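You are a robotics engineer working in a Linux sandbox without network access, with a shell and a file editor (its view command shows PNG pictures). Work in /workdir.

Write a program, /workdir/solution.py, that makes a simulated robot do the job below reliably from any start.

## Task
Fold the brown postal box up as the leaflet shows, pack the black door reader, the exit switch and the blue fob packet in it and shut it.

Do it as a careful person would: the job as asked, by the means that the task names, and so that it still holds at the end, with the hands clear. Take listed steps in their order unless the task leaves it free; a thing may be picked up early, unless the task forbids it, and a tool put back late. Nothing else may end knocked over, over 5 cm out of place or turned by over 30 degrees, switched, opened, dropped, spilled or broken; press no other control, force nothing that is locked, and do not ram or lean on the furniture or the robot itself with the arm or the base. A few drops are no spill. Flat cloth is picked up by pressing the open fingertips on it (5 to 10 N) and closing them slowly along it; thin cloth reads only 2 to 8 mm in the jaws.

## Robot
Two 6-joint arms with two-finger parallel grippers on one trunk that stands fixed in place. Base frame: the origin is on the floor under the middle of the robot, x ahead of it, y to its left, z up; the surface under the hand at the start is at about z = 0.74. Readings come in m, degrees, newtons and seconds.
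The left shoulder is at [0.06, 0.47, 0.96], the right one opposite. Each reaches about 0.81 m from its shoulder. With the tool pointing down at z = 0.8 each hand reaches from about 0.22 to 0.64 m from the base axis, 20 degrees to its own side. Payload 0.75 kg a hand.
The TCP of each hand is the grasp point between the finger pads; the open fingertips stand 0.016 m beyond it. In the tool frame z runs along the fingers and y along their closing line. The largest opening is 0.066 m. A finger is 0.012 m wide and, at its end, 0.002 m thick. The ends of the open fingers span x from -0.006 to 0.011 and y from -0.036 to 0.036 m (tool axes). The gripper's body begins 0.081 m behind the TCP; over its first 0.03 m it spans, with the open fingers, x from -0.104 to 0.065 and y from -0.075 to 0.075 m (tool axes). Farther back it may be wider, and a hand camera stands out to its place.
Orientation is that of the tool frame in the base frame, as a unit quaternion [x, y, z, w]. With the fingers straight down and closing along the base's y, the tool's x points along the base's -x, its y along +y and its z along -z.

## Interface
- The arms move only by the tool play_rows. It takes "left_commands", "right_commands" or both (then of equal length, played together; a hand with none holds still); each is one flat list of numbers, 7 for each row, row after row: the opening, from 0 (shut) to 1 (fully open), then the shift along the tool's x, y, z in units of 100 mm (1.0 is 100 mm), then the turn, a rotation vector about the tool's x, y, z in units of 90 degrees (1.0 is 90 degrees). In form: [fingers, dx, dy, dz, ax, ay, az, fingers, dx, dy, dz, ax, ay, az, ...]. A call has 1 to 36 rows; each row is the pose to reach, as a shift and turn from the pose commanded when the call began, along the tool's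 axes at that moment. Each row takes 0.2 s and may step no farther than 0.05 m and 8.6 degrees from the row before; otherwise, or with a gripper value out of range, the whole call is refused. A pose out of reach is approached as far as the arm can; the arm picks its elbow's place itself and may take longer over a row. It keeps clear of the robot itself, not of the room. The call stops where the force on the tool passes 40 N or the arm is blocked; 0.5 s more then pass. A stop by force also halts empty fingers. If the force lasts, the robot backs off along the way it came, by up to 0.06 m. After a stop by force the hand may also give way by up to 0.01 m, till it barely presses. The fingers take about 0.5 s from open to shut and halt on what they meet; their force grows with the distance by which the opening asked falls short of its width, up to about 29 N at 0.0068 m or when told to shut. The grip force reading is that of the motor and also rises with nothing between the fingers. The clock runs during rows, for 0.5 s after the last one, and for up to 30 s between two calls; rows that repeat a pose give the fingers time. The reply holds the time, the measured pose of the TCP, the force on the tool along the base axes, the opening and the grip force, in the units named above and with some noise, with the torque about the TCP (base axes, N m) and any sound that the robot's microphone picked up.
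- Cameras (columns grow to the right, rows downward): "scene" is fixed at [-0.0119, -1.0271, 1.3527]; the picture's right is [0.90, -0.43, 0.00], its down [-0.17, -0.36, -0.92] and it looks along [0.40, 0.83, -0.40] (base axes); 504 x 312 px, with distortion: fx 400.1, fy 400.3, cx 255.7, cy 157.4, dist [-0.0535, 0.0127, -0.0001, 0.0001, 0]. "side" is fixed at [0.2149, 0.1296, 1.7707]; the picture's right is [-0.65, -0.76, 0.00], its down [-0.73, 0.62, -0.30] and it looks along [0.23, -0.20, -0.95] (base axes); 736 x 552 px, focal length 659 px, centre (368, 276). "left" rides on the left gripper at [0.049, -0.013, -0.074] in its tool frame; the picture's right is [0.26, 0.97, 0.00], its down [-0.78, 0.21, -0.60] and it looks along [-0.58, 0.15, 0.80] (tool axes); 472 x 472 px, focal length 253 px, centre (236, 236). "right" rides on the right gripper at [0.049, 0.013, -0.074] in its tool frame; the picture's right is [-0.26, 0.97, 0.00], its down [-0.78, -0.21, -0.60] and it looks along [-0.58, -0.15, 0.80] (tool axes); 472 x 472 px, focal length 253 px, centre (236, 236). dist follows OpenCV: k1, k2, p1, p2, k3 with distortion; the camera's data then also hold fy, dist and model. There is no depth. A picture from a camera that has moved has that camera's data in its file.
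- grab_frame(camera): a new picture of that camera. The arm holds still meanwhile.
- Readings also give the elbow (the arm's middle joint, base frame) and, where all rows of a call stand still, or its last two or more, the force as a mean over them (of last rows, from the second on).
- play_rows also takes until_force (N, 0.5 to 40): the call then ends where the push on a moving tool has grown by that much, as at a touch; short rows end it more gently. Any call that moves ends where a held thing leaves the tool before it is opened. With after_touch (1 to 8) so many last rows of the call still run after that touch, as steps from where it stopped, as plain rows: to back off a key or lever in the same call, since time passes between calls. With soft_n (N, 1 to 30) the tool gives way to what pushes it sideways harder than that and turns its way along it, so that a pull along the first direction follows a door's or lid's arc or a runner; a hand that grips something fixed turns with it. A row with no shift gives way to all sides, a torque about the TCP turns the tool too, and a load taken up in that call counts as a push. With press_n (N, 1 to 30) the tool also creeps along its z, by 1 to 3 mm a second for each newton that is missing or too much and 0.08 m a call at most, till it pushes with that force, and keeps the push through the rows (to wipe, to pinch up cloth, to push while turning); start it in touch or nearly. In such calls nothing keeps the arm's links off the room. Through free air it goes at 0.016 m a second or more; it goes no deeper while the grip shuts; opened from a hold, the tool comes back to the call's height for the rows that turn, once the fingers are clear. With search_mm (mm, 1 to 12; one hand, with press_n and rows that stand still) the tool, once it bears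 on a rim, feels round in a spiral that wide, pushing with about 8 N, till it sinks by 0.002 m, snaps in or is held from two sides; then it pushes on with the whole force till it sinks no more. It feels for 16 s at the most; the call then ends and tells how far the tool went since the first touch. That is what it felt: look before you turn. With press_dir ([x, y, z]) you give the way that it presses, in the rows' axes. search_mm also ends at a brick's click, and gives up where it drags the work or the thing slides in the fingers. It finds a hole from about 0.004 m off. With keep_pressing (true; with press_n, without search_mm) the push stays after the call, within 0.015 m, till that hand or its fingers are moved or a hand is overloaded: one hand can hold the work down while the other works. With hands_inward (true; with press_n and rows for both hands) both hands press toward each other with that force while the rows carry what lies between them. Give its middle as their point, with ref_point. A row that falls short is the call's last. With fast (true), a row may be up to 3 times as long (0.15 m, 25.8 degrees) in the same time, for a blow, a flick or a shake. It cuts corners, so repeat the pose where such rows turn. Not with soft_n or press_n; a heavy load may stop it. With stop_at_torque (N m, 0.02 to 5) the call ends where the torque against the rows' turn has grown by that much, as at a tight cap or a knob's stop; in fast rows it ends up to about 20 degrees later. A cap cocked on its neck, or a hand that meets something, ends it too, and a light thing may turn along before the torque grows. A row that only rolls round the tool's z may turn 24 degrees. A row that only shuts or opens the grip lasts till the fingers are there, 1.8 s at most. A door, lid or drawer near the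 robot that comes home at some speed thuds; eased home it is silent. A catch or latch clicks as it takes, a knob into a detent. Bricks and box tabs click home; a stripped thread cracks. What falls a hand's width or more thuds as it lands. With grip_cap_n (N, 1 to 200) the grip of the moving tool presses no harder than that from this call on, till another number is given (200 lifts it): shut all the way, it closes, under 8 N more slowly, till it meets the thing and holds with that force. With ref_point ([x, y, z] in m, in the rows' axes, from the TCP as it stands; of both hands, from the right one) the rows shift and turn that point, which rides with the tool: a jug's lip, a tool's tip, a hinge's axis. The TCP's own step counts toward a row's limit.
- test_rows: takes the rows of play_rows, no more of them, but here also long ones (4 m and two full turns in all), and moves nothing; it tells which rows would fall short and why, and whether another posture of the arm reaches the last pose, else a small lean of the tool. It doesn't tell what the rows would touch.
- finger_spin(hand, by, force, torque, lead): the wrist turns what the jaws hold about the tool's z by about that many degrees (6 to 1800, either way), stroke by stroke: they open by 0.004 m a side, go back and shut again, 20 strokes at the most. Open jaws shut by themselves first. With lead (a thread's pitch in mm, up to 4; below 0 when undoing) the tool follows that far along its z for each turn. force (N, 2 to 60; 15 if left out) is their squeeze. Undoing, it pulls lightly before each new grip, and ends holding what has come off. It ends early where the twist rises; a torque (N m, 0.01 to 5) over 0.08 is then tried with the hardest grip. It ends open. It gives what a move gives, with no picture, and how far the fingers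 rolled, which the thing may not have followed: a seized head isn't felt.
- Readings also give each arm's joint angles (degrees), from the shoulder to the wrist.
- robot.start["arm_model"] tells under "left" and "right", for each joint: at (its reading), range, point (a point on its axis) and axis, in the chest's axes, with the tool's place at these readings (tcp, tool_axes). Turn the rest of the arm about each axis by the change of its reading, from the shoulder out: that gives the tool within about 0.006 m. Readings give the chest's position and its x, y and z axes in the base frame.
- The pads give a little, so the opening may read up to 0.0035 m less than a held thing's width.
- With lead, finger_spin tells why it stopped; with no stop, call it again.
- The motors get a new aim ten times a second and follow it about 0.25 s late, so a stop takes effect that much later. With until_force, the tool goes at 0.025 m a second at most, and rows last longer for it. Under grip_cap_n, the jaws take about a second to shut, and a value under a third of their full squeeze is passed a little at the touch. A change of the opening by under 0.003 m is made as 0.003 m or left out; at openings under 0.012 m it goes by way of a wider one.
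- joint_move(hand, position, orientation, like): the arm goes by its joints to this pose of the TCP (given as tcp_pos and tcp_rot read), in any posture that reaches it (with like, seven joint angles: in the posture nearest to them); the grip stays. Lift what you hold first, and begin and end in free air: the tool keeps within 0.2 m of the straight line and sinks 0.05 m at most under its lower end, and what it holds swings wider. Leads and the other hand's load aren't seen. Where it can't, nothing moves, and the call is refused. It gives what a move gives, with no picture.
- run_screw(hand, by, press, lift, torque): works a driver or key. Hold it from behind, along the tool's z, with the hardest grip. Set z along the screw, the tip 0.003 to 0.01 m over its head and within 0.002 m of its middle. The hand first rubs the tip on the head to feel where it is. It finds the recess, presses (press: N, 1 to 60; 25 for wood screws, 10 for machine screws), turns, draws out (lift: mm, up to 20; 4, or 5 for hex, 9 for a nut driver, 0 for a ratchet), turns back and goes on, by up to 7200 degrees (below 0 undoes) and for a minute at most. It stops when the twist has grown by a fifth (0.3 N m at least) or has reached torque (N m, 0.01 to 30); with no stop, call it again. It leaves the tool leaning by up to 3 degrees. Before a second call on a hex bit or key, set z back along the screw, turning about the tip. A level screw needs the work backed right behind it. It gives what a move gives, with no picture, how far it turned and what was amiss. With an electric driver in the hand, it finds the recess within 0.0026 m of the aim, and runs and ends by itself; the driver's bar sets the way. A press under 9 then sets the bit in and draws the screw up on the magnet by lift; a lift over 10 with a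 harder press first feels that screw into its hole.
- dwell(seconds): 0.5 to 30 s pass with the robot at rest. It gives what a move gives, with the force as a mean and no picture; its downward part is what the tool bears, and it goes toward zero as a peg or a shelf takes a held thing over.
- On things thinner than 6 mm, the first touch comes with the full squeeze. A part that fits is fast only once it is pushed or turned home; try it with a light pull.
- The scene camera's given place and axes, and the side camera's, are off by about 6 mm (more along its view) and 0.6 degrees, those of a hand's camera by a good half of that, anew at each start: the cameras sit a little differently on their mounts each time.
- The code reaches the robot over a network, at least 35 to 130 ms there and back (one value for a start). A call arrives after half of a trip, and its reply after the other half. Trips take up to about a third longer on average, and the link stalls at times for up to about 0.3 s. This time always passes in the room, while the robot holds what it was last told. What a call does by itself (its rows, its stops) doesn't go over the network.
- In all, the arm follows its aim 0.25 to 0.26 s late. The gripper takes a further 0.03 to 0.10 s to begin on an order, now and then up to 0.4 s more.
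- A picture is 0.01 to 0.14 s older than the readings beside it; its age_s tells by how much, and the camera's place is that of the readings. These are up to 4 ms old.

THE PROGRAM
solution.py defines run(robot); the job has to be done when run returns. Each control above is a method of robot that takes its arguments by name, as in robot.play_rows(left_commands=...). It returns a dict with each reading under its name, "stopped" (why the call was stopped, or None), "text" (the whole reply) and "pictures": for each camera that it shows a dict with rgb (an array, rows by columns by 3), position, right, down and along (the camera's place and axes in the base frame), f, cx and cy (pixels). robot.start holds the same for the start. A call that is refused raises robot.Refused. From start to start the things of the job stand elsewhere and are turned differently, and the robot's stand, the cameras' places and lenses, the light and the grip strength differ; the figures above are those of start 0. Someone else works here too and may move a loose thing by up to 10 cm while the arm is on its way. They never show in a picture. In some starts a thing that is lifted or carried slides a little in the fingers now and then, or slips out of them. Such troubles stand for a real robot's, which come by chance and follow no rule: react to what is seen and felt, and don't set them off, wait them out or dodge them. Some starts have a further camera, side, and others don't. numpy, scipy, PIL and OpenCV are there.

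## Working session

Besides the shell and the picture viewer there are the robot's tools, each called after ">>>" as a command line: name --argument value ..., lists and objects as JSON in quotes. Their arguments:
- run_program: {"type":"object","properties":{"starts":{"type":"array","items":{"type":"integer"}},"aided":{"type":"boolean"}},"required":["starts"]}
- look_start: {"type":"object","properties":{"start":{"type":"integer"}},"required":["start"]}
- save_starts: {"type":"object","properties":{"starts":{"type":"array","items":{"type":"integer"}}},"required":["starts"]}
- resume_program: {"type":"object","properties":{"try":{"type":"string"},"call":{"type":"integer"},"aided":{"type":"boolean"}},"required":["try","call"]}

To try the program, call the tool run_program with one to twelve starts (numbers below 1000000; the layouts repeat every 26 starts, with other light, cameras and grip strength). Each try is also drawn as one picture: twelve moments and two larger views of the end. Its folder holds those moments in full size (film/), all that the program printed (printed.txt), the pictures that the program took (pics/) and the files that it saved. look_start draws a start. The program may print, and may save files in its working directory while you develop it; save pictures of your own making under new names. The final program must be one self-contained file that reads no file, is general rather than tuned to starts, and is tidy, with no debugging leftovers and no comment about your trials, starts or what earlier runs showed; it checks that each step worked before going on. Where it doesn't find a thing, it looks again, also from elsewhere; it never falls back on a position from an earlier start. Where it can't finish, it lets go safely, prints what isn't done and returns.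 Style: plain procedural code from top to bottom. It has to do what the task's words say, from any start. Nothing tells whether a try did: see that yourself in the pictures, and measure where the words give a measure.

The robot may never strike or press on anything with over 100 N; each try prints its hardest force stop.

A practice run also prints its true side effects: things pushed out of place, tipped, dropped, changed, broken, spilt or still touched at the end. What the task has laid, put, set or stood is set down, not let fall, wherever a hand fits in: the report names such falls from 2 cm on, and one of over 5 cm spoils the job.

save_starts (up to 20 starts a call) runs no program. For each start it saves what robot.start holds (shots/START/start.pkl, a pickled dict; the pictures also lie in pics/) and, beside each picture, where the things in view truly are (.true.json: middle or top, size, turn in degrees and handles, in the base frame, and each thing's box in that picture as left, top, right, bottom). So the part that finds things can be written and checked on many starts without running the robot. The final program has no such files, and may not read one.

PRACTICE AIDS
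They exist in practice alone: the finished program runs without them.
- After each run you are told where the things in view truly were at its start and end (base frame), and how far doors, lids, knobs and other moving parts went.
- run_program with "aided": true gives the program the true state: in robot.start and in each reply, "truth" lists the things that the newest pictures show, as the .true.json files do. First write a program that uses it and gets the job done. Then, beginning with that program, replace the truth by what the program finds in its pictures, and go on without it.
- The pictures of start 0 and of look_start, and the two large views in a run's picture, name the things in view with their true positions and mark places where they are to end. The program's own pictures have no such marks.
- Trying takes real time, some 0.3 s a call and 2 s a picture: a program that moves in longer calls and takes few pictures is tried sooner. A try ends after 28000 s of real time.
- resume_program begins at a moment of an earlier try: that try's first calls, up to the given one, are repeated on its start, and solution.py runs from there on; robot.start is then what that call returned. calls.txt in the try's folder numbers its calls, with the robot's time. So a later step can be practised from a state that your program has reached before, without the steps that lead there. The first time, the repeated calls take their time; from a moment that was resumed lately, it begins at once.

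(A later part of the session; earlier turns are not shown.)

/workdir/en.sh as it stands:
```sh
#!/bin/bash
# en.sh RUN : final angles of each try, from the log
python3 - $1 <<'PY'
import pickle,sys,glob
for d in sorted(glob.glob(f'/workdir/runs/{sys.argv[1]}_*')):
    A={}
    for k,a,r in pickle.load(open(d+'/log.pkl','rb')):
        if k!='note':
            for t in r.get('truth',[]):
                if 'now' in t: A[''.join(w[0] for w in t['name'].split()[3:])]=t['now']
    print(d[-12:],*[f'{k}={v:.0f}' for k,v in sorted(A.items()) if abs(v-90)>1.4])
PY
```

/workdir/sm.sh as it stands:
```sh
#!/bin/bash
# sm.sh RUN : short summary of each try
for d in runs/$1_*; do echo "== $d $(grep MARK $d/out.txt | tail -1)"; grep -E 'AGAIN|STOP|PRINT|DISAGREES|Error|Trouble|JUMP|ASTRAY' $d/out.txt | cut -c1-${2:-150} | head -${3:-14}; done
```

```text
truly, at the end (base frame, m): brown postal box middle [0.372, 0.068, 0.741], turned 179.0 degrees; black door reader middle [0.369, 0.024, 0.752], turned 180.0 degrees; brown postal box inside top [0.372, 0.066, 0.743], turned 179.0 degrees; exit switch middle [0.401, 0.094, 0.752], turned -91.0 degrees; blue fob packet middle [0.336, 0.09, 0.751], turned -91.0 degrees; order board middle [0.422, -0.279, 0.744], turned -86.0 degrees; brown postal box wall top middle [0.373, 0.146, 0.79], turned to 89.5 degrees (shut 90.0, open 0.0); brown postal box right front ear middle [0.311, 0.147, 0.766], turned to 89.6 degrees (shut 90.0, open 0.0); brown postal box front wall middle [0.373, 0.15, 0.766], turned to 89.4 degrees (shut 90.0, open 0.0); brown postal box lid flap middle [0.373, 0.138, 0.775], turned to 88.5 degrees (shut 90.0, open 0.0); brown postal box inner wall middle [0.373, 0.143, 0.766], turned to 89.7 degrees (shut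 90.0, open 0.0); brown postal box left front ear middle [0.435, 0.146, 0.766], turned to 89.6 degrees (shut 90.0, open 0.0); brown postal box lid middle [0.372, 0.061, 0.792], turned to 90.7 degrees (shut 90.0, open 0.0); brown postal box right lid wing middle [0.285, 0.065, 0.774], turned to 90.5 degrees (shut 90.0, open 0.0); brown postal box right side middle [0.281, 0.069, 0.766], turned to 90.0 degrees (shut 90.0, open 0.0); brown postal box back wall middle [0.371, -0.015, 0.766], turned to 87.2 degrees (shut 90.0, open 0.0)
truly, parts that move: brown postal box right side turns from 90 (shut) to 0 (open) degrees: 0 at the start, 0 to 158.5 on the way, 90 at the end; brown postal box back wall turns from 90 (shut) to 0 (open) degrees: -0 at the start, -0.6 to 90.5 on the way, 87.2 at the end; brown postal box right back ear turns from 90 (shut) to 0 (open) degrees: 0 at the start, -71.4 to 153.4 on the way, 89.5 at the end; brown postal box lid flap turns from 90 (shut) to 0 (open) degrees: 0 at the start, 0 to 128.8 on the way, 88.5 at the end; brown postal box front wall turns from 90 (shut) to 0 (open) degrees: -0 at the start, -0.7 to 90.5 on the way, 89.4 at the end; brown postal box right front ear turns from 90 (shut) to 0 (open) degrees: -0 at the start, -71.4 to 151.8 on the way, 89.6 at the end; brown postal box wall top turns from 90 (shut) to 0 (open) degrees: -0 at the start, -2 to 95.7 on the way, 89.5 at the end; brown postal box left side turns from 90 (shut) to 0 (open) degrees: 0 at the start, 0 to 159.5 on the way, 90 at the end

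start 205: the program ran to its end; ended at 1094 s after 538 calls; force stops 0; side effects: none; picture: runs/080_start205/film.png
truly, at the start (base frame, m): brown postal box middle [0.45, 0.05, 0.741], turned -180.0 degrees; black door reader middle [0.523, -0.376, 0.757], turned -78.0 degrees; brown postal box inside top [0.45, 0.048, 0.743], turned -180.0 degrees; exit switch middle [0.44, -0.394, 0.757], turned -78.0 degrees; blue fob packet middle [0.359, -0.411, 0.756], turned -78.0 degrees; order board middle [0.435, -0.395, 0.744], turned -78.0 degrees; brown postal box right side middle [0.334, 0.05, 0.741], turned to 0.0 degrees (shut 90.0, open 0.0); brown postal box right back ear middle [0.335, -0.056, 0.741], turned to 0.0 degrees (shut 90.0, open 0.0); brown postal box lid flap middle [0.45, -0.253, 0.741], turned to 0.0 degrees (shut 90.0, open 0.0); brown postal box right front ear middle [0.334, 0.157, 0.741], turned to -0.0 degrees (shut 90.0, open 0.0); brown postal box back wall middle [0.45, -0.056, 0.741], turned to -0.0 degrees (shut 90.0, open 0.0); brown postal box right lid wing middle [0.345, -0.16, 0.741], turned to 0.0 degrees (shut 90.0, open 0.0); brown postal box front wall middle [0.45, 0.155, 0.741], turned to -0.0 degrees (shut 90.0, open 0.0); brown postal box lid middle [0.45, -0.157, 0.741], turned to 0.0 degrees (shut 90.0, open 0.0); brown postal box wall top middle [0.45, 0.183, 0.741], turned to -0.0 degrees (shut 90.0, open 0.0); brown postal box inner wall middle [0.45, 0.21, 0.741], turned to 0.0 degrees (shut 90.0, open 0.0)
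truly, at the end (base frame, m): brown postal box middle [0.377, 0.06, 0.741], turned -179.0 degrees; black door reader middle [0.379, 0.015, 0.752], turned -179.0 degrees; brown postal box inside top [0.377, 0.058, 0.743], turned -179.0 degrees; exit switch middle [0.405, 0.081, 0.752], turned -89.0 degrees; blue fob packet middle [0.346, 0.083, 0.751], turned -90.0 degrees; order board middle [0.435, -0.395, 0.744], turned -78.0 degrees; brown postal box wall top middle [0.376, 0.138, 0.79], turned to 90.5 degrees (shut 90.0, open 0.0); brown postal box front wall middle [0.376, 0.142, 0.766], turned to 89.4 degrees (shut 90.0, open 0.0); brown postal box lid flap middle [0.376, 0.13, 0.778], turned to 89.2 degrees (shut 90.0, open 0.0); brown postal box inner wall middle [0.376, 0.135, 0.766], turned to 88.6 degrees (shut 90.0, open 0.0); brown postal box left front ear middle [0.439, 0.139, 0.765], turned to 89.6 degrees (shut 90.0, open 0.0); brown postal box lid middle [0.377, 0.052, 0.794], turned to 89.8 degrees (shut 90.0, open 0.0); brown postal box right lid wing middle [0.29, 0.056, 0.775], turned to 90.2 degrees (shut 90.0, open 0.0); brown postal box back wall middle [0.378, -0.023, 0.766], turned to 87.2 degrees (shut 90.0, open 0.0); brown postal box right side middle [0.286, 0.059, 0.766], turned to 90.0 degrees (shut 90.0, open 0.0); brown postal box right back ear middle [0.313, -0.019, 0.765], turned to 89.9 degrees (shut 90.0, open 0.0)
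truly, parts that move: brown postal box right side turns from 90 (shut) to 0 (open) degrees: 0 at the start, 0 to 158.9 on the way, 90 at the end; brown postal box right back ear turns from 90 (shut) to 0 (open) degrees: 0 at the start, -72.4 to 154.6 on the way, 89.9 at the end; brown postal box lid flap turns from 90 (shut) to 0 (open) degrees: 0 at the start, 0 to 133.5 on the way, 89.2 at the end; brown postal box right front ear turns from 90 (shut) to 0 (open) degrees: -0 at the start, -72.5 to 154.2 on the way, 89.6 at the end; brown postal box back wall turns from 90 (shut) to 0 (open) degrees: -0 at the start, -0.7 to 90.5 on the way, 87.2 at the end; brown postal box right lid wing turns from 90 (shut) to 0 (open) degrees: 0 at the start, 0 to 165.4 on the way, 90.2 at the end; brown postal box front wall turns from 90 (shut) to 0 (open) degrees: -0 at the start, -0.8 to 90.6 on the way, 89.4 at the end; brown postal box lid turns from 90 (shut) to 0 (open) degrees: 0 at the start, -0.7 to 90.2 on the way, 89.8 at the end

start 206: the program ran to its end; ended at 1096 s after 535 calls; force stops 0; side effects: none; picture: runs/080_start206/film.png
truly, at the start (base frame, m): brown postal box middle [0.35, 0.05, 0.741], turned -180.0 degrees; black door reader middle [0.426, -0.418, 0.757], turned -88.0 degrees; brown postal box inside top [0.35, 0.048, 0.743], turned -180.0 degrees; exit switch middle [0.341, -0.422, 0.757], turned -88.0 degrees; blue fob packet middle [0.258, -0.425, 0.756], turned -88.0 degrees; brown postal box right back ear middle [0.235, -0.056, 0.741], turned to 0.0 degrees (shut 90.0, open 0.0); brown postal box back wall middle [0.35, -0.056, 0.741], turned to -0.0 degrees (shut 90.0, open 0.0); brown postal box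 right side middle [0.234, 0.05, 0.741], turned to 0.0 degrees (shut 90.0, open 0.0); order board middle [0.336, -0.422, 0.744], turned -88.0 degrees; brown postal box right lid wing middle [0.245, -0.16, 0.741], turned to 0.0 degrees (shut 90.0, open 0.0); brown postal box lid middle [0.35, -0.157, 0.741], turned to 0.0 degrees (shut 90.0, open 0.0); brown postal box left back ear middle [0.465, -0.056, 0.741], turned to 0.0 degrees (shut 90.0, open 0.0); brown postal box right front ear middle [0.234, 0.157, 0.741], turned to -0.0 degrees (shut 90.0, open 0.0); brown postal box front wall middle [0.35, 0.155, 0.741], turned to -0.0 degrees (shut 90.0, open 0.0); brown postal box left side middle [0.466, 0.05, 0.741], turned to 0.0 degrees (shut 90.0, open 0.0); brown postal box lid flap middle [0.35, -0.253, 0.741], turned to 0.0 degrees (shut 90.0, open 0.0)
truly, at the end (base frame, m): brown postal box middle [0.384, 0.06, 0.741], turned 180.0 degrees; black door reader middle [0.387, 0.016, 0.752], turned -178.0 degrees; brown postal box inside top [0.384, 0.058, 0.743], turned 180.0 degrees; exit switch middle [0.416, 0.087, 0.752], turned -91.0 degrees; blue fob packet middle [0.352, 0.087, 0.751], turned -90.0 degrees; order board middle [0.336, -0.422, 0.744], turned -88.0 degrees; brown postal box wall top middle [0.384, 0.138, 0.79], turned to 90.6 degrees (shut 90.0, open 0.0); brown postal box right front ear middle [0.322, 0.138, 0.766], turned to 89.6 degrees (shut 90.0, open 0.0); brown postal box front wall middle [0.384, 0.142, 0.766], turned to 89.4 degrees (shut 90.0, open 0.0); brown postal box lid flap middle [0.384, 0.13, 0.772], turned to 87.7 degrees (shut 90.0, open 0.0); brown postal box inner wall middle [0.384, 0.135, 0.766], turned to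 88.6 degrees (shut 90.0, open 0.0); brown postal box left front ear middle [0.447, 0.138, 0.766], turned to 89.6 degrees (shut 90.0, open 0.0); brown postal box lid middle [0.384, 0.053, 0.791], turned to 91.7 degrees (shut 90.0, open 0.0); brown postal box right lid wing middle [0.298, 0.056, 0.772], turned to 91.0 degrees (shut 90.0, open 0.0); brown postal box right side middle [0.293, 0.06, 0.766], turned to 90.0 degrees (shut 90.0, open 0.0); brown postal box back wall middle [0.384, -0.023, 0.766], turned to 87.3 degrees (shut 90.0, open 0.0)
truly, parts that move: brown postal box right back ear turns from 90 (shut) to 0 (open) degrees: 0 at the start, -72.5 to 152.9 on the way, 89.4 at the end; brown postal box back wall turns from 90 (shut) to 0 (open) degrees: -0 at the start, -0.7 to 90.5 on the way, 87.3 at the end; brown postal box right side turns from 90 (shut) to 0 (open) degrees: 0 at the start, 0 to 158.9 on the way, 90 at the end; brown postal box right lid wing turns from 90 (shut) to 0 (open) degrees: 0 at the start, 0 to 161.6 on the way, 91 at the end; brown postal box lid turns from 90 (shut) to 0 (open) degrees: 0 at the start, -0.9 to 91.7 on the way, 91.7 at the end; brown postal box left back ear turns from 90 (shut) to 0 (open) degrees: 0 at the start, -74.3 to 152.7 on the way, 89.4 at the end; brown postal box right front ear turns from 90 (shut) to 0 (open) degrees: -0 at the start, -72.5 to 155.7 on the way, 89.6 at the end; brown postal box front wall turns from 90 (shut) to 0 (open) degrees: -0 at the start, -0.9 to 90.5 on the way, 89.4 at the end

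start 207: the program ran to its end; ended at 1084 s after 545 calls; force stops 0; side effects: none; picture: runs/080_start207/film.png
truly, at the start (base frame, m): brown postal box middle [0.4, 0.1, 0.741], turned -180.0 degrees; black door reader middle [0.508, -0.394, 0.757], turned -99.0 degrees; brown postal box inside top [0.4, 0.098, 0.743], turned -180.0 degrees; exit switch middle [0.424, -0.381, 0.757], turned -99.0 degrees; blue fob packet middle [0.342, -0.368, 0.756], turned -99.0 degrees; order board middle [0.419, -0.38, 0.744], turned -99.0 degrees; brown postal box back wall middle [0.4, -0.006, 0.741], turned to -0.0 degrees (shut 90.0, open 0.0); brown postal box right back ear middle [0.285, -0.006, 0.741], turned to 0.0 degrees (shut 90.0, open 0.0); brown postal box right side middle [0.284, 0.1, 0.741], turned to 0.0 degrees (shut 90.0, open 0.0); brown postal box lid middle [0.4, -0.107, 0.741], turned to 0.0 degrees (shut 90.0, open 0.0); brown postal box right lid wing middle [0.295, -0.11, 0.741], turned to 0.0 degrees (shut 90.0, open 0.0); brown postal box lid flap middle [0.4, -0.203, 0.741], turned to 0.0 degrees (shut 90.0, open 0.0); brown postal box left back ear middle [0.515, -0.006, 0.741], turned to 0.0 degrees (shut 90.0, open 0.0); brown postal box front wall middle [0.4, 0.205, 0.741], turned to -0.0 degrees (shut 90.0, open 0.0); brown postal box right front ear middle [0.284, 0.207, 0.741], turned to -0.0 degrees (shut 90.0, open 0.0); brown postal box left side middle [0.516, 0.1, 0.741], turned to 0.0 degrees (shut 90.0, open 0.0)
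truly, at the end (base frame, m): brown postal box middle [0.372, 0.054, 0.741], turned 180.0 degrees; black door reader middle [0.374, 0.007, 0.752], turned 179.0 degrees; brown postal box inside top [0.372, 0.052, 0.743], turned 180.0 degrees; exit switch middle [0.405, 0.076, 0.752], turned -91.0 degrees; blue fob packet middle [0.344, 0.078, 0.751], turned -91.0 degrees; order board middle [0.419, -0.38, 0.744], turned -99.0 degrees; brown postal box wall top middle [0.372, 0.132, 0.789], turned to 90.7 degrees (shut 90.0, open 0.0); brown postal box right front ear middle [0.31, 0.132, 0.766], turned to 89.6 degrees (shut 90.0, open 0.0); brown postal box front wall middle [0.372, 0.135, 0.766], turned to 89.4 degrees (shut 90.0, open 0.0); brown postal box inner wall middle [0.372, 0.128, 0.766], turned to 88.4 degrees (shut 90.0, open 0.0); brown postal box lid flap middle [0.372, 0.124, 0.769], turned to 86.8 degrees (shut 90.0, open 0.0); brown postal box left front ear middle [0.434, 0.132, 0.766], turned to 89.6 degrees (shut 90.0, open 0.0); brown postal box lid middle [0.372, 0.046, 0.789], turned to 92.8 degrees (shut 90.0, open 0.0); brown postal box back wall middle [0.371, -0.029, 0.766], turned to 87.4 degrees (shut 90.0, open 0.0); brown postal box right back ear middle [0.307, -0.025, 0.765], turned to 89.4 degrees (shut 90.0, open 0.0); brown postal box right lid wing middle [0.285, 0.05, 0.771], turned to 90.9 degrees (shut 90.0, open 0.0)
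truly, parts that move: brown postal box back wall turns from 90 (shut) to 0 (open) degrees: -0 at the start, -0.4 to 90.5 on the way, 87.4 at the end; brown postal box right back ear turns from 90 (shut) to 0 (open) degrees: 0 at the start, -72.4 to 153.2 on the way, 89.4 at the end; brown postal box right side turns from 90 (shut) to 0 (open) degrees: 0 at the start, 0 to 158.9 on the way, 90 at the end; brown postal box lid turns from 90 (shut) to 0 (open) degrees: 0 at the start, -0.8 to 92.8 on the way, 92.8 at the end; brown postal box right lid wing turns from 90 (shut) to 0 (open) degrees: 0 at the start, 0 to 159.7 on the way, 90.9 at the end; brown postal box lid flap turns from 90 (shut) to 0 (open) degrees: 0 at the start, 0 to 127.3 on the way, 86.8 at the end; brown postal box left back ear turns from 90 (shut) to 0 (open) degrees: 0 at the start, -73.7 to 151.9 on the way, 89.4 at the end; brown postal box front wall turns from 90 (shut) to 0 (open) degrees: -0 at the start, -0.6 to 90.5 on the way, 89.4 at the end

start 208: the program ran to its end; ended at 1075 s after 519 calls; force stops 0; side effects: none; picture: runs/080_start208/film.png
truly, at the start (base frame, m): brown postal box middle [0.5, 0.2, 0.741], turned -180.0 degrees; black door reader middle [0.563, -0.262, 0.757], turned -89.0 degrees; brown postal box inside top [0.5, 0.198, 0.743], turned -180.0 degrees; exit switch middle [0.478, -0.264, 0.757], turned -89.0 degrees; blue fob packet middle [0.395, -0.266, 0.756], turned -89.0 degrees; brown postal box right back ear middle [0.385, 0.094, 0.741], turned to 0.0 degrees (shut 90.0, open 0.0); brown postal box right side middle [0.384, 0.2, 0.741], turned to 0.0 degrees (shut 90.0, open 0.0); order board middle [0.473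, -0.264, 0.744], turned -89.0 degrees; brown postal box right lid wing middle [0.395, -0.01, 0.741], turned to 0.0 degrees (shut 90.0, open 0.0); brown postal box right front ear middle [0.384, 0.307, 0.741], turned to -0.0 degrees (shut 90.0, open 0.0); brown postal box back wall middle [0.5, 0.094, 0.741], turned to -0.0 degrees (shut 90.0, open 0.0); brown postal box lid flap middle [0.5, -0.103, 0.741], turned to 0.0 degrees (shut 90.0, open 0.0); brown postal box lid middle [0.5, -0.007, 0.741], turned to 0.0 degrees (shut 90.0, open 0.0); brown postal box front wall middle [0.5, 0.305, 0.741], turned to -0.0 degrees (shut 90.0, open 0.0); brown postal box wall top middle [0.5, 0.333, 0.741], turned to -0.0 degrees (shut 90.0, open 0.0); brown postal box inner wall middle [0.5, 0.36, 0.741], turned to 0.0 degrees (shut 90.0, open 0.0)
truly, at the end (base frame, m): brown postal box middle [0.375, 0.061, 0.741], turned 180.0 degrees; black door reader middle [0.375, 0.015, 0.752], turned -179.0 degrees; exit switch middle [0.402, 0.079, 0.752], turned -89.0 degrees; blue fob packet middle [0.342, 0.084, 0.751], turned -90.0 degrees; order board middle [0.474, -0.264, 0.744], turned -89.0 degrees; brown postal box wall top middle [0.375, 0.139, 0.789], turned to 91.0 degrees (shut 90.0, open 0.0); brown postal box right front ear middle [0.313, 0.139, 0.766], turned to 89.6 degrees (shut 90.0, open 0.0); brown postal box front wall middle [0.375, 0.142, 0.766], turned to 89.4 degrees (shut 90.0, open 0.0); brown postal box lid flap middle [0.375, 0.131, 0.778], turned to 89.2 degrees (shut 90.0, open 0.0); brown postal box inner wall middle [0.375, 0.135, 0.766], turned to 88.2 degrees (shut 90.0, open 0.0); brown postal box left front ear middle [0.437, 0.139, 0.766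], turned to 89.6 degrees (shut 90.0, open 0.0); brown postal box lid middle [0.375, 0.053, 0.794], turned to 89.7 degrees (shut 90.0, open 0.0); brown postal box right lid wing middle [0.288, 0.057, 0.775], turned to 90.5 degrees (shut 90.0, open 0.0); brown postal box right side middle [0.283, 0.061, 0.766], turned to 90.0 degrees (shut 90.0, open 0.0); brown postal box back wall middle [0.375, -0.022, 0.766], turned to 87.1 degrees (shut 90.0, open 0.0); brown postal box right back ear middle [0.31, -0.018, 0.765], turned to 89.4 degrees (shut 90.0, open 0.0)
truly, parts that move: brown postal box right back ear turns from 90 (shut) to 0 (open) degrees: 0 at the start, -64.4 to 152.8 on the way, 89.4 at the end; brown postal box right side turns from 90 (shut) to 0 (open) degrees: 0 at the start, 0 to 156.4 on the way, 90 at the end; brown postal box right lid wing turns from 90 (shut) to 0 (open) degrees: 0 at the start, 0 to 162.5 on the way, 90.5 at the end; brown postal box right front ear turns from 90 (shut) to 0 (open) degrees: -0 at the start, -64.5 to 153.5 on the way, 89.6 at the end; brown postal box back wall turns from 90 (shut) to 0 (open) degrees: -0 at the start, -0.5 to 90.5 on the way, 87.1 at the end; brown postal box lid flap turns from 90 (shut) to 0 (open) degrees: 0 at the start, 0 to 134.2 on the way, 89.2 at the end; brown postal box lid turns from 90 (shut) to 0 (open) degrees: 0 at the start, -0.8 to 91.1 on the way, 89.7 at the end; brown postal box front wall turns from 90 (shut) to 0 (open) degrees: -0 at the start, -3 to 90.5 on the way, 89.4 at the end

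start 209: the program ran to its end; ended at 1106 s after 540 calls; force stops 0; side effects: none; picture: runs/080_start209/film.png
truly, at the start (base frame, m): brown postal box middle [0.35, 0.15, 0.741], turned -180.0 degrees; black door reader middle [0.336, -0.398, 0.757], turned 177.0 degrees; brown postal box inside top [0.35, 0.148, 0.743], turned -180.0 degrees; exit switch middle [0.34, -0.313, 0.757], turned 177.0 degrees; blue fob packet middle [0.344, -0.23, 0.756], turned 177.0 degrees; order board middle [0.34, -0.308, 0.744], turned 177.0 degrees; brown postal box back wall middle [0.35, 0.044, 0.741], turned to -0.0 degrees (shut 90.0, open 0.0); brown postal box lid middle [0.35, -0.057, 0.741], turned to 0.0 degrees (shut 90.0, open 0.0); brown postal box lid flap middle [0.35, -0.153, 0.741], turned to 0.0 degrees (shut 90.0, open 0.0); brown postal box left back ear middle [0.465, 0.044, 0.741], turned to 0.0 degrees (shut 90.0, open 0.0); brown postal box right back ear middle [0.235, 0.044, 0.741], turned to 0.0 degrees (shut 90.0, open 0.0); brown postal box left lid wing middle [0.455, -0.06, 0.741], turned to 0.0 degrees (shut 90.0, open 0.0); brown postal box right lid wing middle [0.245, -0.06, 0.741], turned to 0.0 degrees (shut 90.0, open 0.0); brown postal box left side middle [0.466, 0.15, 0.741], turned to 0.0 degrees (shut 90.0, open 0.0); brown postal box right side middle [0.234, 0.15, 0.741], turned to 0.0 degrees (shut 90.0, open 0.0); brown postal box front wall middle [0.35, 0.255, 0.741], turned to -0.0 degrees (shut 90.0, open 0.0)
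truly, at the end (base frame, m): brown postal box middle [0.385, 0.058, 0.741], turned 180.0 degrees; black door reader middle [0.389, 0.014, 0.752], turned 179.0 degrees; brown postal box inside top [0.385, 0.056, 0.743], turned 180.0 degrees; exit switch middle [0.414, 0.084, 0.752], turned -90.0 degrees; blue fob packet middle [0.352, 0.082, 0.751], turned -90.0 degrees; order board middle [0.34, -0.308, 0.744], turned 177.0 degrees; brown postal box wall top middle [0.385, 0.137, 0.79], turned to 88.6 degrees (shut 90.0, open 0.0); brown postal box right front ear middle [0.323, 0.137, 0.766], turned to 89.6 degrees (shut 90.0, open 0.0); brown postal box front wall middle [0.385, 0.14, 0.766], turned to 89.4 degrees (shut 90.0, open 0.0); brown postal box inner wall middle [0.385, 0.133, 0.766], turned to 90.5 degrees (shut 90.0, open 0.0); brown postal box lid flap middle [0.385, 0.128, 0.771], turned to 87.3 degrees (shut 90.0, open 0.0); brown postal box left front ear middle [0.447, 0.136, 0.766], turned to 89.6 degrees (shut 90.0, open 0.0); brown postal box lid middle [0.385, 0.051, 0.79], turned to 92.2 degrees (shut 90.0, open 0.0); brown postal box right lid wing middle [0.298, 0.055, 0.772], turned to 90.3 degrees (shut 90.0, open 0.0); brown postal box right side middle [0.293, 0.058, 0.766], turned to 90.0 degrees (shut 90.0, open 0.0); brown postal box back wall middle [0.384, -0.025, 0.766], turned to 87.3 degrees (shut 90.0, open 0.0)
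truly, parts that move: brown postal box back wall turns from 90 (shut) to 0 (open) degrees: -0 at the start, -0.5 to 90.5 on the way, 87.3 at the end; brown postal box lid turns from 90 (shut) to 0 (open) degrees: 0 at the start, -0.9 to 92.2 on the way, 92.2 at the end; brown postal box lid flap turns from 90 (shut) to 0 (open) degrees: 0 at the start, 0 to 124.2 on the way, 87.3 at the end; brown postal box left back ear turns from 90 (shut) to 0 (open) degrees: 0 at the start, -73.2 to 151.1 on the way, 89.4 at the end; brown postal box right back ear turns from 90 (shut) to 0 (open) degrees: 0 at the start, -69.6 to 153.3 on the way, 89.4 at the end; brown postal box left lid wing turns from 90 (shut) to 0 (open) degrees: 0 at the start, 0 to 159.9 on the way, 94.7 at the end; brown postal box right lid wing turns from 90 (shut) to 0 (open) degrees: 0 at the start, 0 to 158.8 on the way, 90.3 at the end; brown postal box left side turns from 90 (shut) to 0 (open) degrees: 0 at the start, 0 to 159.2 on the way, 90 at the end

start 210: the program ran to its end; ended at 1169 s after 561 calls; force stops 0; side effects: none; picture: runs/080_start210/film.png
truly, at the start (base frame, m): brown postal box middle [0.4, 0.2, 0.741], turned -180.0 degrees; black door reader middle [0.482, -0.244, 0.757], turned -73.0 degrees; brown postal box inside top [0.4, 0.198, 0.743], turned -180.0 degrees; exit switch middle [0.401, -0.269, 0.757], turned -73.0 degrees; blue fob packet middle [0.322, -0.293, 0.756], turned -73.0 degrees; brown postal box right back ear middle [0.285, 0.094, 0.741], turned to 0.0 degrees (shut 90.0, open 0.0); brown postal box back wall middle [0.4, 0.094, 0.741], turned to -0.0 degrees (shut 90.0, open 0.0); order board middle [0.396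, -0.27, 0.744], turned -73.0 degrees; brown postal box right side middle [0.284, 0.2, 0.741], turned to 0.0 degrees (shut 90.0, open 0.0); brown postal box right lid wing middle [0.295, -0.01, 0.741], turned to 0.0 degrees (shut 90.0, open 0.0); brown postal box lid middle [0.4, -0.007, 0.741], turned to 0.0 degrees (shut 90.0, open 0.0); brown postal box lid flap middle [0.4, -0.103, 0.741], turned to 0.0 degrees (shut 90.0, open 0.0); brown postal box left back ear middle [0.515, 0.094, 0.741], turned to 0.0 degrees (shut 90.0, open 0.0); brown postal box left side middle [0.516, 0.2, 0.741], turned to 0.0 degrees (shut 90.0, open 0.0); brown postal box right front ear middle [0.284, 0.307, 0.741], turned to -0.0 degrees (shut 90.0, open 0.0); brown postal box left lid wing middle [0.505, -0.01, 0.741], turned to 0.0 degrees (shut 90.0, open 0.0)
truly, at the end (base frame, m): brown postal box middle [0.375, 0.058, 0.741], turned 180.0 degrees; black door reader middle [0.377, 0.011, 0.752], turned 180.0 degrees; brown postal box inside top [0.375, 0.057, 0.743], turned 180.0 degrees; exit switch middle [0.408, 0.081, 0.752], turned -89.0 degrees; blue fob packet middle [0.345, 0.082, 0.751], turned -91.0 degrees; order board middle [0.396, -0.27, 0.744], turned -73.0 degrees; brown postal box wall top middle [0.376, 0.137, 0.79], turned to 86.7 degrees (shut 90.0, open 0.0); brown postal box right front ear middle [0.313, 0.137, 0.766], turned to 89.6 degrees (shut 90.0, open 0.0); brown postal box front wall middle [0.376, 0.14, 0.766], turned to 89.4 degrees (shut 90.0, open 0.0); brown postal box lid flap middle [0.375, 0.129, 0.776], turned to 88.7 degrees (shut 90.0, open 0.0); brown postal box inner wall middle [0.376, 0.133, 0.766], turned to 92.4 degrees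 (shut 90.0, open 0.0); brown postal box left front ear middle [0.438, 0.137, 0.766], turned to 89.6 degrees (shut 90.0, open 0.0); brown postal box lid middle [0.375, 0.051, 0.793], turned to 90.5 degrees (shut 90.0, open 0.0); brown postal box right lid wing middle [0.288, 0.055, 0.774], turned to 90.7 degrees (shut 90.0, open 0.0); brown postal box right side middle [0.284, 0.059, 0.766], turned to 90.0 degrees (shut 90.0, open 0.0); brown postal box back wall middle [0.375, -0.024, 0.766], turned to 87.2 degrees (shut 90.0, open 0.0)
truly, parts that move: brown postal box right back ear turns from 90 (shut) to 0 (open) degrees: 0 at the start, -71.3 to 154 on the way, 89.4 at the end; brown postal box back wall turns from 90 (shut) to 0 (open) degrees: -0 at the start, -0.3 to 90.5 on the way, 87.2 at the end; brown postal box right side turns from 90 (shut) to 0 (open) degrees: 0 at the start, 0 to 158.5 on the way, 90 at the end; brown postal box right lid wing turns from 90 (shut) to 0 (open) degrees: 0 at the start, 0 to 160.9 on the way, 90.7 at the end; brown postal box lid turns from 90 (shut) to 0 (open) degrees: 0 at the start, 0 to 90.5 on the way, 90.5 at the end; brown postal box lid flap turns from 90 (shut) to 0 (open) degrees: 0 at the start, 0 to 125.9 on the way, 88.7 at the end; brown postal box left back ear turns from 90 (shut) to 0 (open) degrees: 0 at the start, -73.5 to 150.7 on the way, 89.4 at the end; brown postal box left side turns from 90 (shut) to 0 (open) degrees: 0 at the start, 0 to 159.3 on the way, 90 at the end
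```

```bash
cd /workdir; ./sm.sh 080 130 8; ./en.sh 080; grep -h packed runs/080*/out.txt | sed 's/.*packed//; s/seen.*true//' | sort | awk '{printf "%s;", $0} END{print ""}' | tr -s ' ' | sed 's/door reader/dr/g; s/exit switch/es/g; s/fob packet/fp/g'
```

```text
== runs/080_start196 [557] MARK s10 t=1117
[378] AGAIN raise the lid's wings and flap
== runs/080_start198 [532] MARK s10 t=1090
== runs/080_start201 [563] MARK s10 t=1136
[416] JUMP door reader [ 513. -363.  757.] [ 484. -371.  757.] -76.0 0
[430] AGAIN pack the door reader
[474] AGAIN pack the exit switch
== runs/080_start202 [526] MARK s10 t=1063
[205] JUMP box [412. 203. 763.] [382. 204. 742.] 170.0 0
== runs/080_start203 [552] MARK s10 t=1141
== runs/080_start204 [537] MARK s10 t=1088
== runs/080_start205 [538] MARK s10 t=1094
== runs/080_start206 [535] MARK s10 t=1096
[484]    touched -101.1 -482.3 7.8 | -159.2 -485.0 7.0 | F -7 -6 26 g 2.9  0 0 1  ASTRAY
[488]    gripped -110.0 -485.8 12.6 | -153.6 -487.6 12.4 | F 0 0 -1 g 9.5  0 0 1  ASTRAY
== runs/080_start207 [545] MARK s10 t=1084
[212] JUMP box [398. 195. 763.] [379. 202. 742.] 174.0 0
[428] JUMP door reader [ 508. -394.  757.] [ 482. -378.  757.] -98.0 0
[432] AGAIN pack the door reader
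== runs/080_start208 [519] MARK s10 t=1075
== runs/080_start209 [540] MARK s10 t=1105
== runs/080_start210 [561] MARK s10 t=1168
080_start196 bw=87 l=92 lf=88 llw=94 rlw=91
080_start198 bw=87 l=92 lf=88 llw=96
080_start201 bw=87
080_start202 bw=87 iw=89 l=92 lf=88 llw=96
080_start203 bw=87 l=92 lf=88 llw=91
080_start204 bw=87 lf=88 llw=96
080_start205 bw=87 iw=89 llw=96
080_start206 bw=87 iw=89 l=92 lf=88
080_start207 bw=87 iw=88 l=93 lf=87 llw=93
080_start208 bw=87 iw=88 llw=92
080_start209 bw=87 l=92 lf=87 llw=95 wt=89
080_start210 bw=87 iw=92 llw=93 wt=87
 dr [ 0. -45. 12.] (-179.0, 0); dr [ 1. -44. 12.] (-179.0, 0); dr [ 2. -44. 12.] (-179.0, 0); dr [ 2. -47. 12.] (179.0, 0); dr [ 2. -48. 12.] (0.0, 0); dr [ 3. -43. 12.] (-178.0, 0); dr [ 3. -43. 12.] (-180.0, 0); dr [ 3. -48. 12.] (-179.0, 0); dr [ 5. -44. 12.] (179.0, 0); dr [ 5. -47. 12.] (180.0, 0); dr [ -1. -43. 12.] (-180.0, 0); dr [ -2. -43. 12.] (-179.0, 0); es [27. 24. 12.] (-89.0, 0); es [28. 19. 12.] (-89.0, 0); es [28. 21. 12.] (-89.0, 0); es [28. 27. 12.] (-91.0, 0); es [29. 25. 12.] (-91.0, 0); es [31. 22. 12.] (-89.0, 0); es [31. 22. 12.] (91.0, 0); es [32. 25. 12.] (-91.0, 0); es [32. 27. 12.] (-90.0, 0); es [32. 29. 12.] (-90.0, 0); es [33. 22. 12.] (-91.0, 0); es [33. 23. 12.] (-89.0, 0); fp [-28. 25. 11.] (-91.0, 0); fp [-29. 27. 11.] (-91.0, 0); fp [-30. 23. 11.] (-90.0, 0); fp [-30. 24. 11.] (-91.0, 0); fp [-31. 24. 11.] (-90.0, 0); fp [-31. 26. 11.] (-89.0, 0); fp [-32. 23. 11.] (-90.0, 0); fp [-32. 27. 11.] (-89.0, 0); fp [-33. 24. 11.] (-90.0, 0); fp [-33. 25. 11.] (-90.0, 0); fp [-34. 23. 11.] (91.0, 0); fp [-35. 22. 11.] (-90.0, 0);
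```

```bash
cd /workdir; for s in 202 207; do echo "== $s"; awk '/MARK s2/{f=1} /MARK s3/{f=0} f' runs/080_start$s/out.txt | cut -c1-135 | head -24; done
```

```text
== 202
[188] MARK s2 t=405
[193]    #press -9.6 122.8 3.6 | -10.2 188.6 0.1 | F 1 0 27 g 0.0 [0.1] -1 1 2  
[194]    #squeeze -9.2 137.1 2.6 | -10.1 187.0 0.1 | F -2 5 28 g 14.2 [-0.1] 0 5 2  
[195]    #lifted 15 -9.3 137.1 2.7 | -10.2 186.9 0.1 | F 0 3 23 g 13.5 [-0.1] 0 5 2  
[196]    #lifted 18 -9.1 137.4 2.4 | -10.1 186.8 5.1 | F -2 7 23 g 13.3 [5.1] 0 5 2  
[197]    #lifted 22 -9.2 137.6 2.9 | -10.2 186.4 11.1 | F -3 8 26 g 12.8 [9.0] 0 5 2  
[198]    #lifted 24 -8.8 137.4 3.0 | -9.8 184.7 16.2 | F -3 11 29 g 13.6 [12.9] 0 5 2  
[199]    #lifted 25 -7.7 131.5 3.7 | -8.9 166.7 35.7 | F 0 13 28 g 10.3 [42.0] 0 -1 2  
[205] JUMP box [412. 203. 763.] [382. 204. 742.] 170.0 0
[207] see l [375 200 -10] err [-0.  -0.3  0.1] q 259 1.00  
[214]    #swept -3.1 4.2 79.5 | -2.4 70.1 80.4 | F -3 4 1 g 0.6 [87.3] 0 2 1 ('gap', 1) 
[218]    held -2.5 2.9 79.8 | -1.9 68.8 80.6 | F -2 2 0 g 0.9 [88.5] 0 2 1 ('gap', 0) 
[223]    pinched -5.8 105.8 41.7 | -5.8 107.9 40.8 | F -2 2 0 g 27.8 [60.4, 1.1, 9.9] 0 2 1  
[225]    creased -4.7 118.8 34.2 | -4.7 120.9 35.9 | F -2 4 6 g 28.8 [42.2, 81.4, 11.2] 0 2 1 ('gap', 12) 
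[229] see l [376 203 -10] err [0.4 0.2 0.1] fw=46(47) wt=30(46) iw=22(18) q 204 0.83  
== 207
[195] MARK s2 t=414
[200]    #press -7.3 123.1 3.7 | -7.8 188.4 0.4 | F -4 0 25 g 0.0 [0.1] -1 -2 2  
[201]    #squeeze -7.0 133.5 2.9 | -7.6 183.3 0.4 | F -4 4 26 g 13.5 [0.0] -1 1 2  
[202]    #lifted 16 -7.0 133.5 3.0 | -7.7 183.2 0.6 | F -4 4 24 g 13.7 [0.1] -1 1 2  
[203]    #lifted 19 -6.5 133.7 3.1 | -7.1 183.1 6.1 | F -4 7 26 g 13.7 [5.5] -1 1 2  
[204]    #lifted 21 -6.4 133.7 3.5 | -7.0 182.4 11.6 | F -4 9 25 g 13.0 [9.3] -1 1 2  
[205]    #lifted 23 -6.4 133.5 3.7 | -6.9 180.9 17.2 | F -4 9 29 g 12.8 [12.9] -1 1 2  
[206]    #lifted 24 -3.5 125.3 5.0 | -4.2 160.3 37.0 | F -1 12 27 g 10.7 [42.5] 2 -8 2  
[212] JUMP box [398. 195. 763.] [379. 202. 742.] 174.0 0
[214] see l [383 205  -6] err [-0.   1.1  0. ] q 263 0.97  
[222]    #swept -2.2 4.4 80.4 | -1.8 70.3 81.1 | F -2 3 2 g 0.0 [85.9] 1 1 1 ('gap', 5) 
[226]    held -1.8 3.3 80.6 | -1.3 69.2 81.3 | F -3 3 1 g 0.0 [87.6] 1 1 1 ('gap', 3) 
[231]    pinched -4.1 106.5 42.3 | -4.1 108.7 41.3 | F -2 1 2 g 22.5 [59.4, -0.5, 12.3] 1 1 1  
[233]    creased -1.5 118.2 35.9 | -1.6 120.9 38.1 | F -2 3 8 g 22.5 [42.9, 64.2, 26.6] 1 1 1 ('gap', 14) 
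[237] see l [385 208  -6] err [0.5 1.1 0. ] fw=48(49) wt=30(35) iw=22(18) q 278 1.00  
```

```bash
cd /workdir && grep -B7 -A3 "AGAIN pack" runs/080_start201/out.txt | cut -c1-120; echo; grep -B6 -A2 "AGAIN pack" runs/080_start207/out.txt | cut -c1-120; echo; grep -B5 -A2 "ASTRAY" runs/080_start206/out.txt | cut -c1-120
```

```text
[412] good dr [ 508. -361.  748.] err [-2.  0. -0.] -1 q 0.93
[415] good dr [ 512. -365.  748.] err [ 2. -3. -0.] -2 q 0.93
[416] JUMP door reader [ 513. -363.  757.] [ 484. -371.  757.] -76.0 0
[419] good dr [ 481. -370.  748.] err [-0. -0. -0.] -1 q 0.63
[423] good dr [ 481. -373.  748.] err [-0. -3. -0.] -1 q 0.80
[427] good dr [ 480. -373.  748.] err [-1. -3. -0.] -1 q 0.73
[428]    lowered 142.8 -425.3 23.7 | 88.1 -437.1 22.0 | F 5 -1 11 g 0.1  0 0 1  
[430] AGAIN pack the door reader
[434] good dr [ 479. -369.  748.] err [-2. -0. -0.] 0 q 0.81
[437] good dr [ 482. -372.  748.] err [ 1. -3. -0.] -1 q 0.80
[440] good dr [ 481. -372.  748.] err [ 0. -2. -0.] -1 q 0.77
--
[459] good es [ 425. -384.  748.] err [ 1. -0. -0.] -1 q 1.19
[462] good es [ 425. -385.  748.] err [ 1. -1. -0.] -1 q 1.24
[466] good es [ 425. -385.  748.] err [ 1. -2. -0.] -1 q 1.15
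[467]    lowered 80.4 -437.4 13.4 | 24.8 -449.1 13.6 | F 1 0 1 g 0.0  0 -1 1  
[468]    touched 80.6 -437.2 8.9 | 25.9 -449.0 8.6 | F -2 -2 12 g 0.0  0 -1 1  
[470]    gripped 72.6 -438.9 9.9 | 30.0 -448.3 9.8 | F 4 -1 -1 g 11.3  0 -1 1  
[472] heard thud
[474] AGAIN pack the exit switch
[478] good es [ 433. -396.  748.] err [ 1. -1. -0.] -1 q 1.22
[481] good es [ 433. -397.  748.] err [ 1. -2. -0.] -1 q 1.25
[485] good es [ 433. -398.  748.] err [ 1. -3. -0.] -3 q 1.18

[410] MARK s6 t=854
[419] see l [377  54   0] err [ 1.9  0.9 -0.2] nw=96(91) q 301 1.00  
[424] good dr [ 510. -391.  748.] err [-5.  1. -0.] 1 q 0.92
[427] good dr [ 512. -393.  748.] err [-3. -2. -0.] 1 q 0.94
[428] JUMP door reader [ 508. -394.  757.] [ 482. -378.  757.] -98.0 0
[431] good dr None err False False q 0.46
[432] AGAIN pack the door reader
[436] good dr [ 483. -375.  748.] err [-6.  0. -0.] -1 q 0.81
[439] good dr [ 485. -377.  748.] err [-4. -2. -0.] -1 q 0.78

[469] good fp None err False False q 0.13
[472] good fp [ 244. -429.  748.] err [-2. -2.  1.] -1 q 0.88
[475] good fp [ 242. -428.  748.] err [-4. -1.  1.] 0 q 0.92
[478] good fp [ 242. -426.  748.] err [-4.  1.  1.] 0 q 0.89
[479]    lowered -102.9 -482.5 16.4 | -160.2 -484.9 15.7 | F 0 0 0 g 0.1  0 0 1  
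[484]    touched -101.1 -482.3 7.8 | -159.2 -485.0 7.0 | F -7 -6 26 g 2.9  0 0 1  ASTRAY
[488]    gripped -110.0 -485.8 12.6 | -153.6 -487.6 12.4 | F 0 0 -1 g 9.5  0 0 1  ASTRAY
[494]    carried -9.9 18.1 67.9 | -53.6 18.1 68.1 | F 3 4 -2 g 9.4  0 0 1  
[496]    set down -10.9 19.6 9.3 | -54.6 19.6 9.1 | F 0 0 10 g 10.2  0 0 1  
```

```bash
cd /workdir && ls && cat final.py && cat lint.py && wc -l src/*.py && ls runs | tail -15
```

```text
__pycache__
aid.py
all.py
an1.py
an2.py
an3.py
an4.py
an5.py
an6.py
an7.py
an8.py
base.py
build.sh
c185.py
cal.py
clear.py
clear2.py
cr.py
cv.py
dev.py
drag.py
dry.py
e1.py
e10.py
e11.py
e12.py
e13.py
e14.py
e15.py
e16.py
e17.py
e18.py
e19.py
e2.py
e20.py
e21.py
e22.py
e23.py
e24.py
e25.py
e26.py
e27.py
e28.py
e29.py
e3.py
e30.py
e31.py
e32.py
e33.py
e4.py
e5.py
e6.py
e7.py
e8.py
e9.py
ed.py
eg.py
eg2.py
eg3.py
eg4.py
en.sh
ep.py
ev.py
final.py
fit0.py
go.sh
goods.pkl
ih.py
ih2.py
kin0.py
layouts.pkl
lib.py
lint.py
mkx.py
mo.py
mv0.py
old
pics
pr.py
roll2.py
runs
shots
sm.sh
solution.py
span.py
src
srch.py
st.py
start0
tf.py
tr.py
tx.py
v196.py
v2.py
vis.py
vw.py
wb.py
wb2.py
wb3.py
x1.py
x2.py
x3.py
# builds the clean solution.py from src/
import glob,re,ast
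s=''.join(open(f).read() for f in sorted(glob.glob('/workdir/src/[a-z]_*.py')))
s=''.join(l for l in s.splitlines(True) if not re.match(r'\s*(rp\(|rp_cal\(|rp_packed\(|mark\(|job\.quality)',l))
ast.parse(s); open('/workdir/solution.py','w').write(s); print(len(s.splitlines()),'lines')
import ast,collections
s=open('solution.py').read(); t=ast.parse(s)
loads=collections.Counter(n.id for n in ast.walk(t) if isinstance(n,ast.Name) and isinstance(n.ctx,ast.Load))
attrs=collections.Counter(n.attr for n in ast.walk(t) if isinstance(n,ast.Attribute))
for n in t.body:
    if isinstance(n,(ast.FunctionDef,ast.ClassDef)) and not loads[n.name]: print('unused def',n.name)
    if isinstance(n,ast.Assign):
        for m in ast.walk(n):
            if isinstance(m,ast.Name) and isinstance(m.ctx,ast.Store) and not loads[m.id]: print('unused const',m.id)
for f in ast.walk(t):
    if isinstance(f,ast.FunctionDef):
        L={n.id for n in ast.walk(f) if isinstance(n,ast.Name) and isinstance(n.ctx,ast.Load)}
        S={n.id for n in ast.walk(f) if isinstance(n,ast.Name) and isinstance(n.ctx,ast.Store)}|{a.arg for a in f.args.args}
        if S-L-{'_'}: print(f.name,S-L-{'_'})
print([ (i+1,len(l)) for i,l in enumerate(s.splitlines()) if len(l)>132])
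print('no docstring:',[f.name for f in t.body if isinstance(f,ast.FunctionDef) and not ast.get_docstring(f) and f.end_lineno-f.lineno>7])
   83 src/a_base.py
   51 src/b_arm.py
  163 src/c_move.py
  146 src/d_see.py
  110 src/dev.py
   52 src/e_box.py
  169 src/f_find.py
  439 src/g_moves.py
  368 src/h_steps.py
   10 src/i_run.py
 1591 total
079_start198
079_start199
079_start200
080_start196
080_start198
080_start201
080_start202
080_start203
080_start204
080_start205
080_start206
080_start207
080_start208
080_start209
080_start210
```

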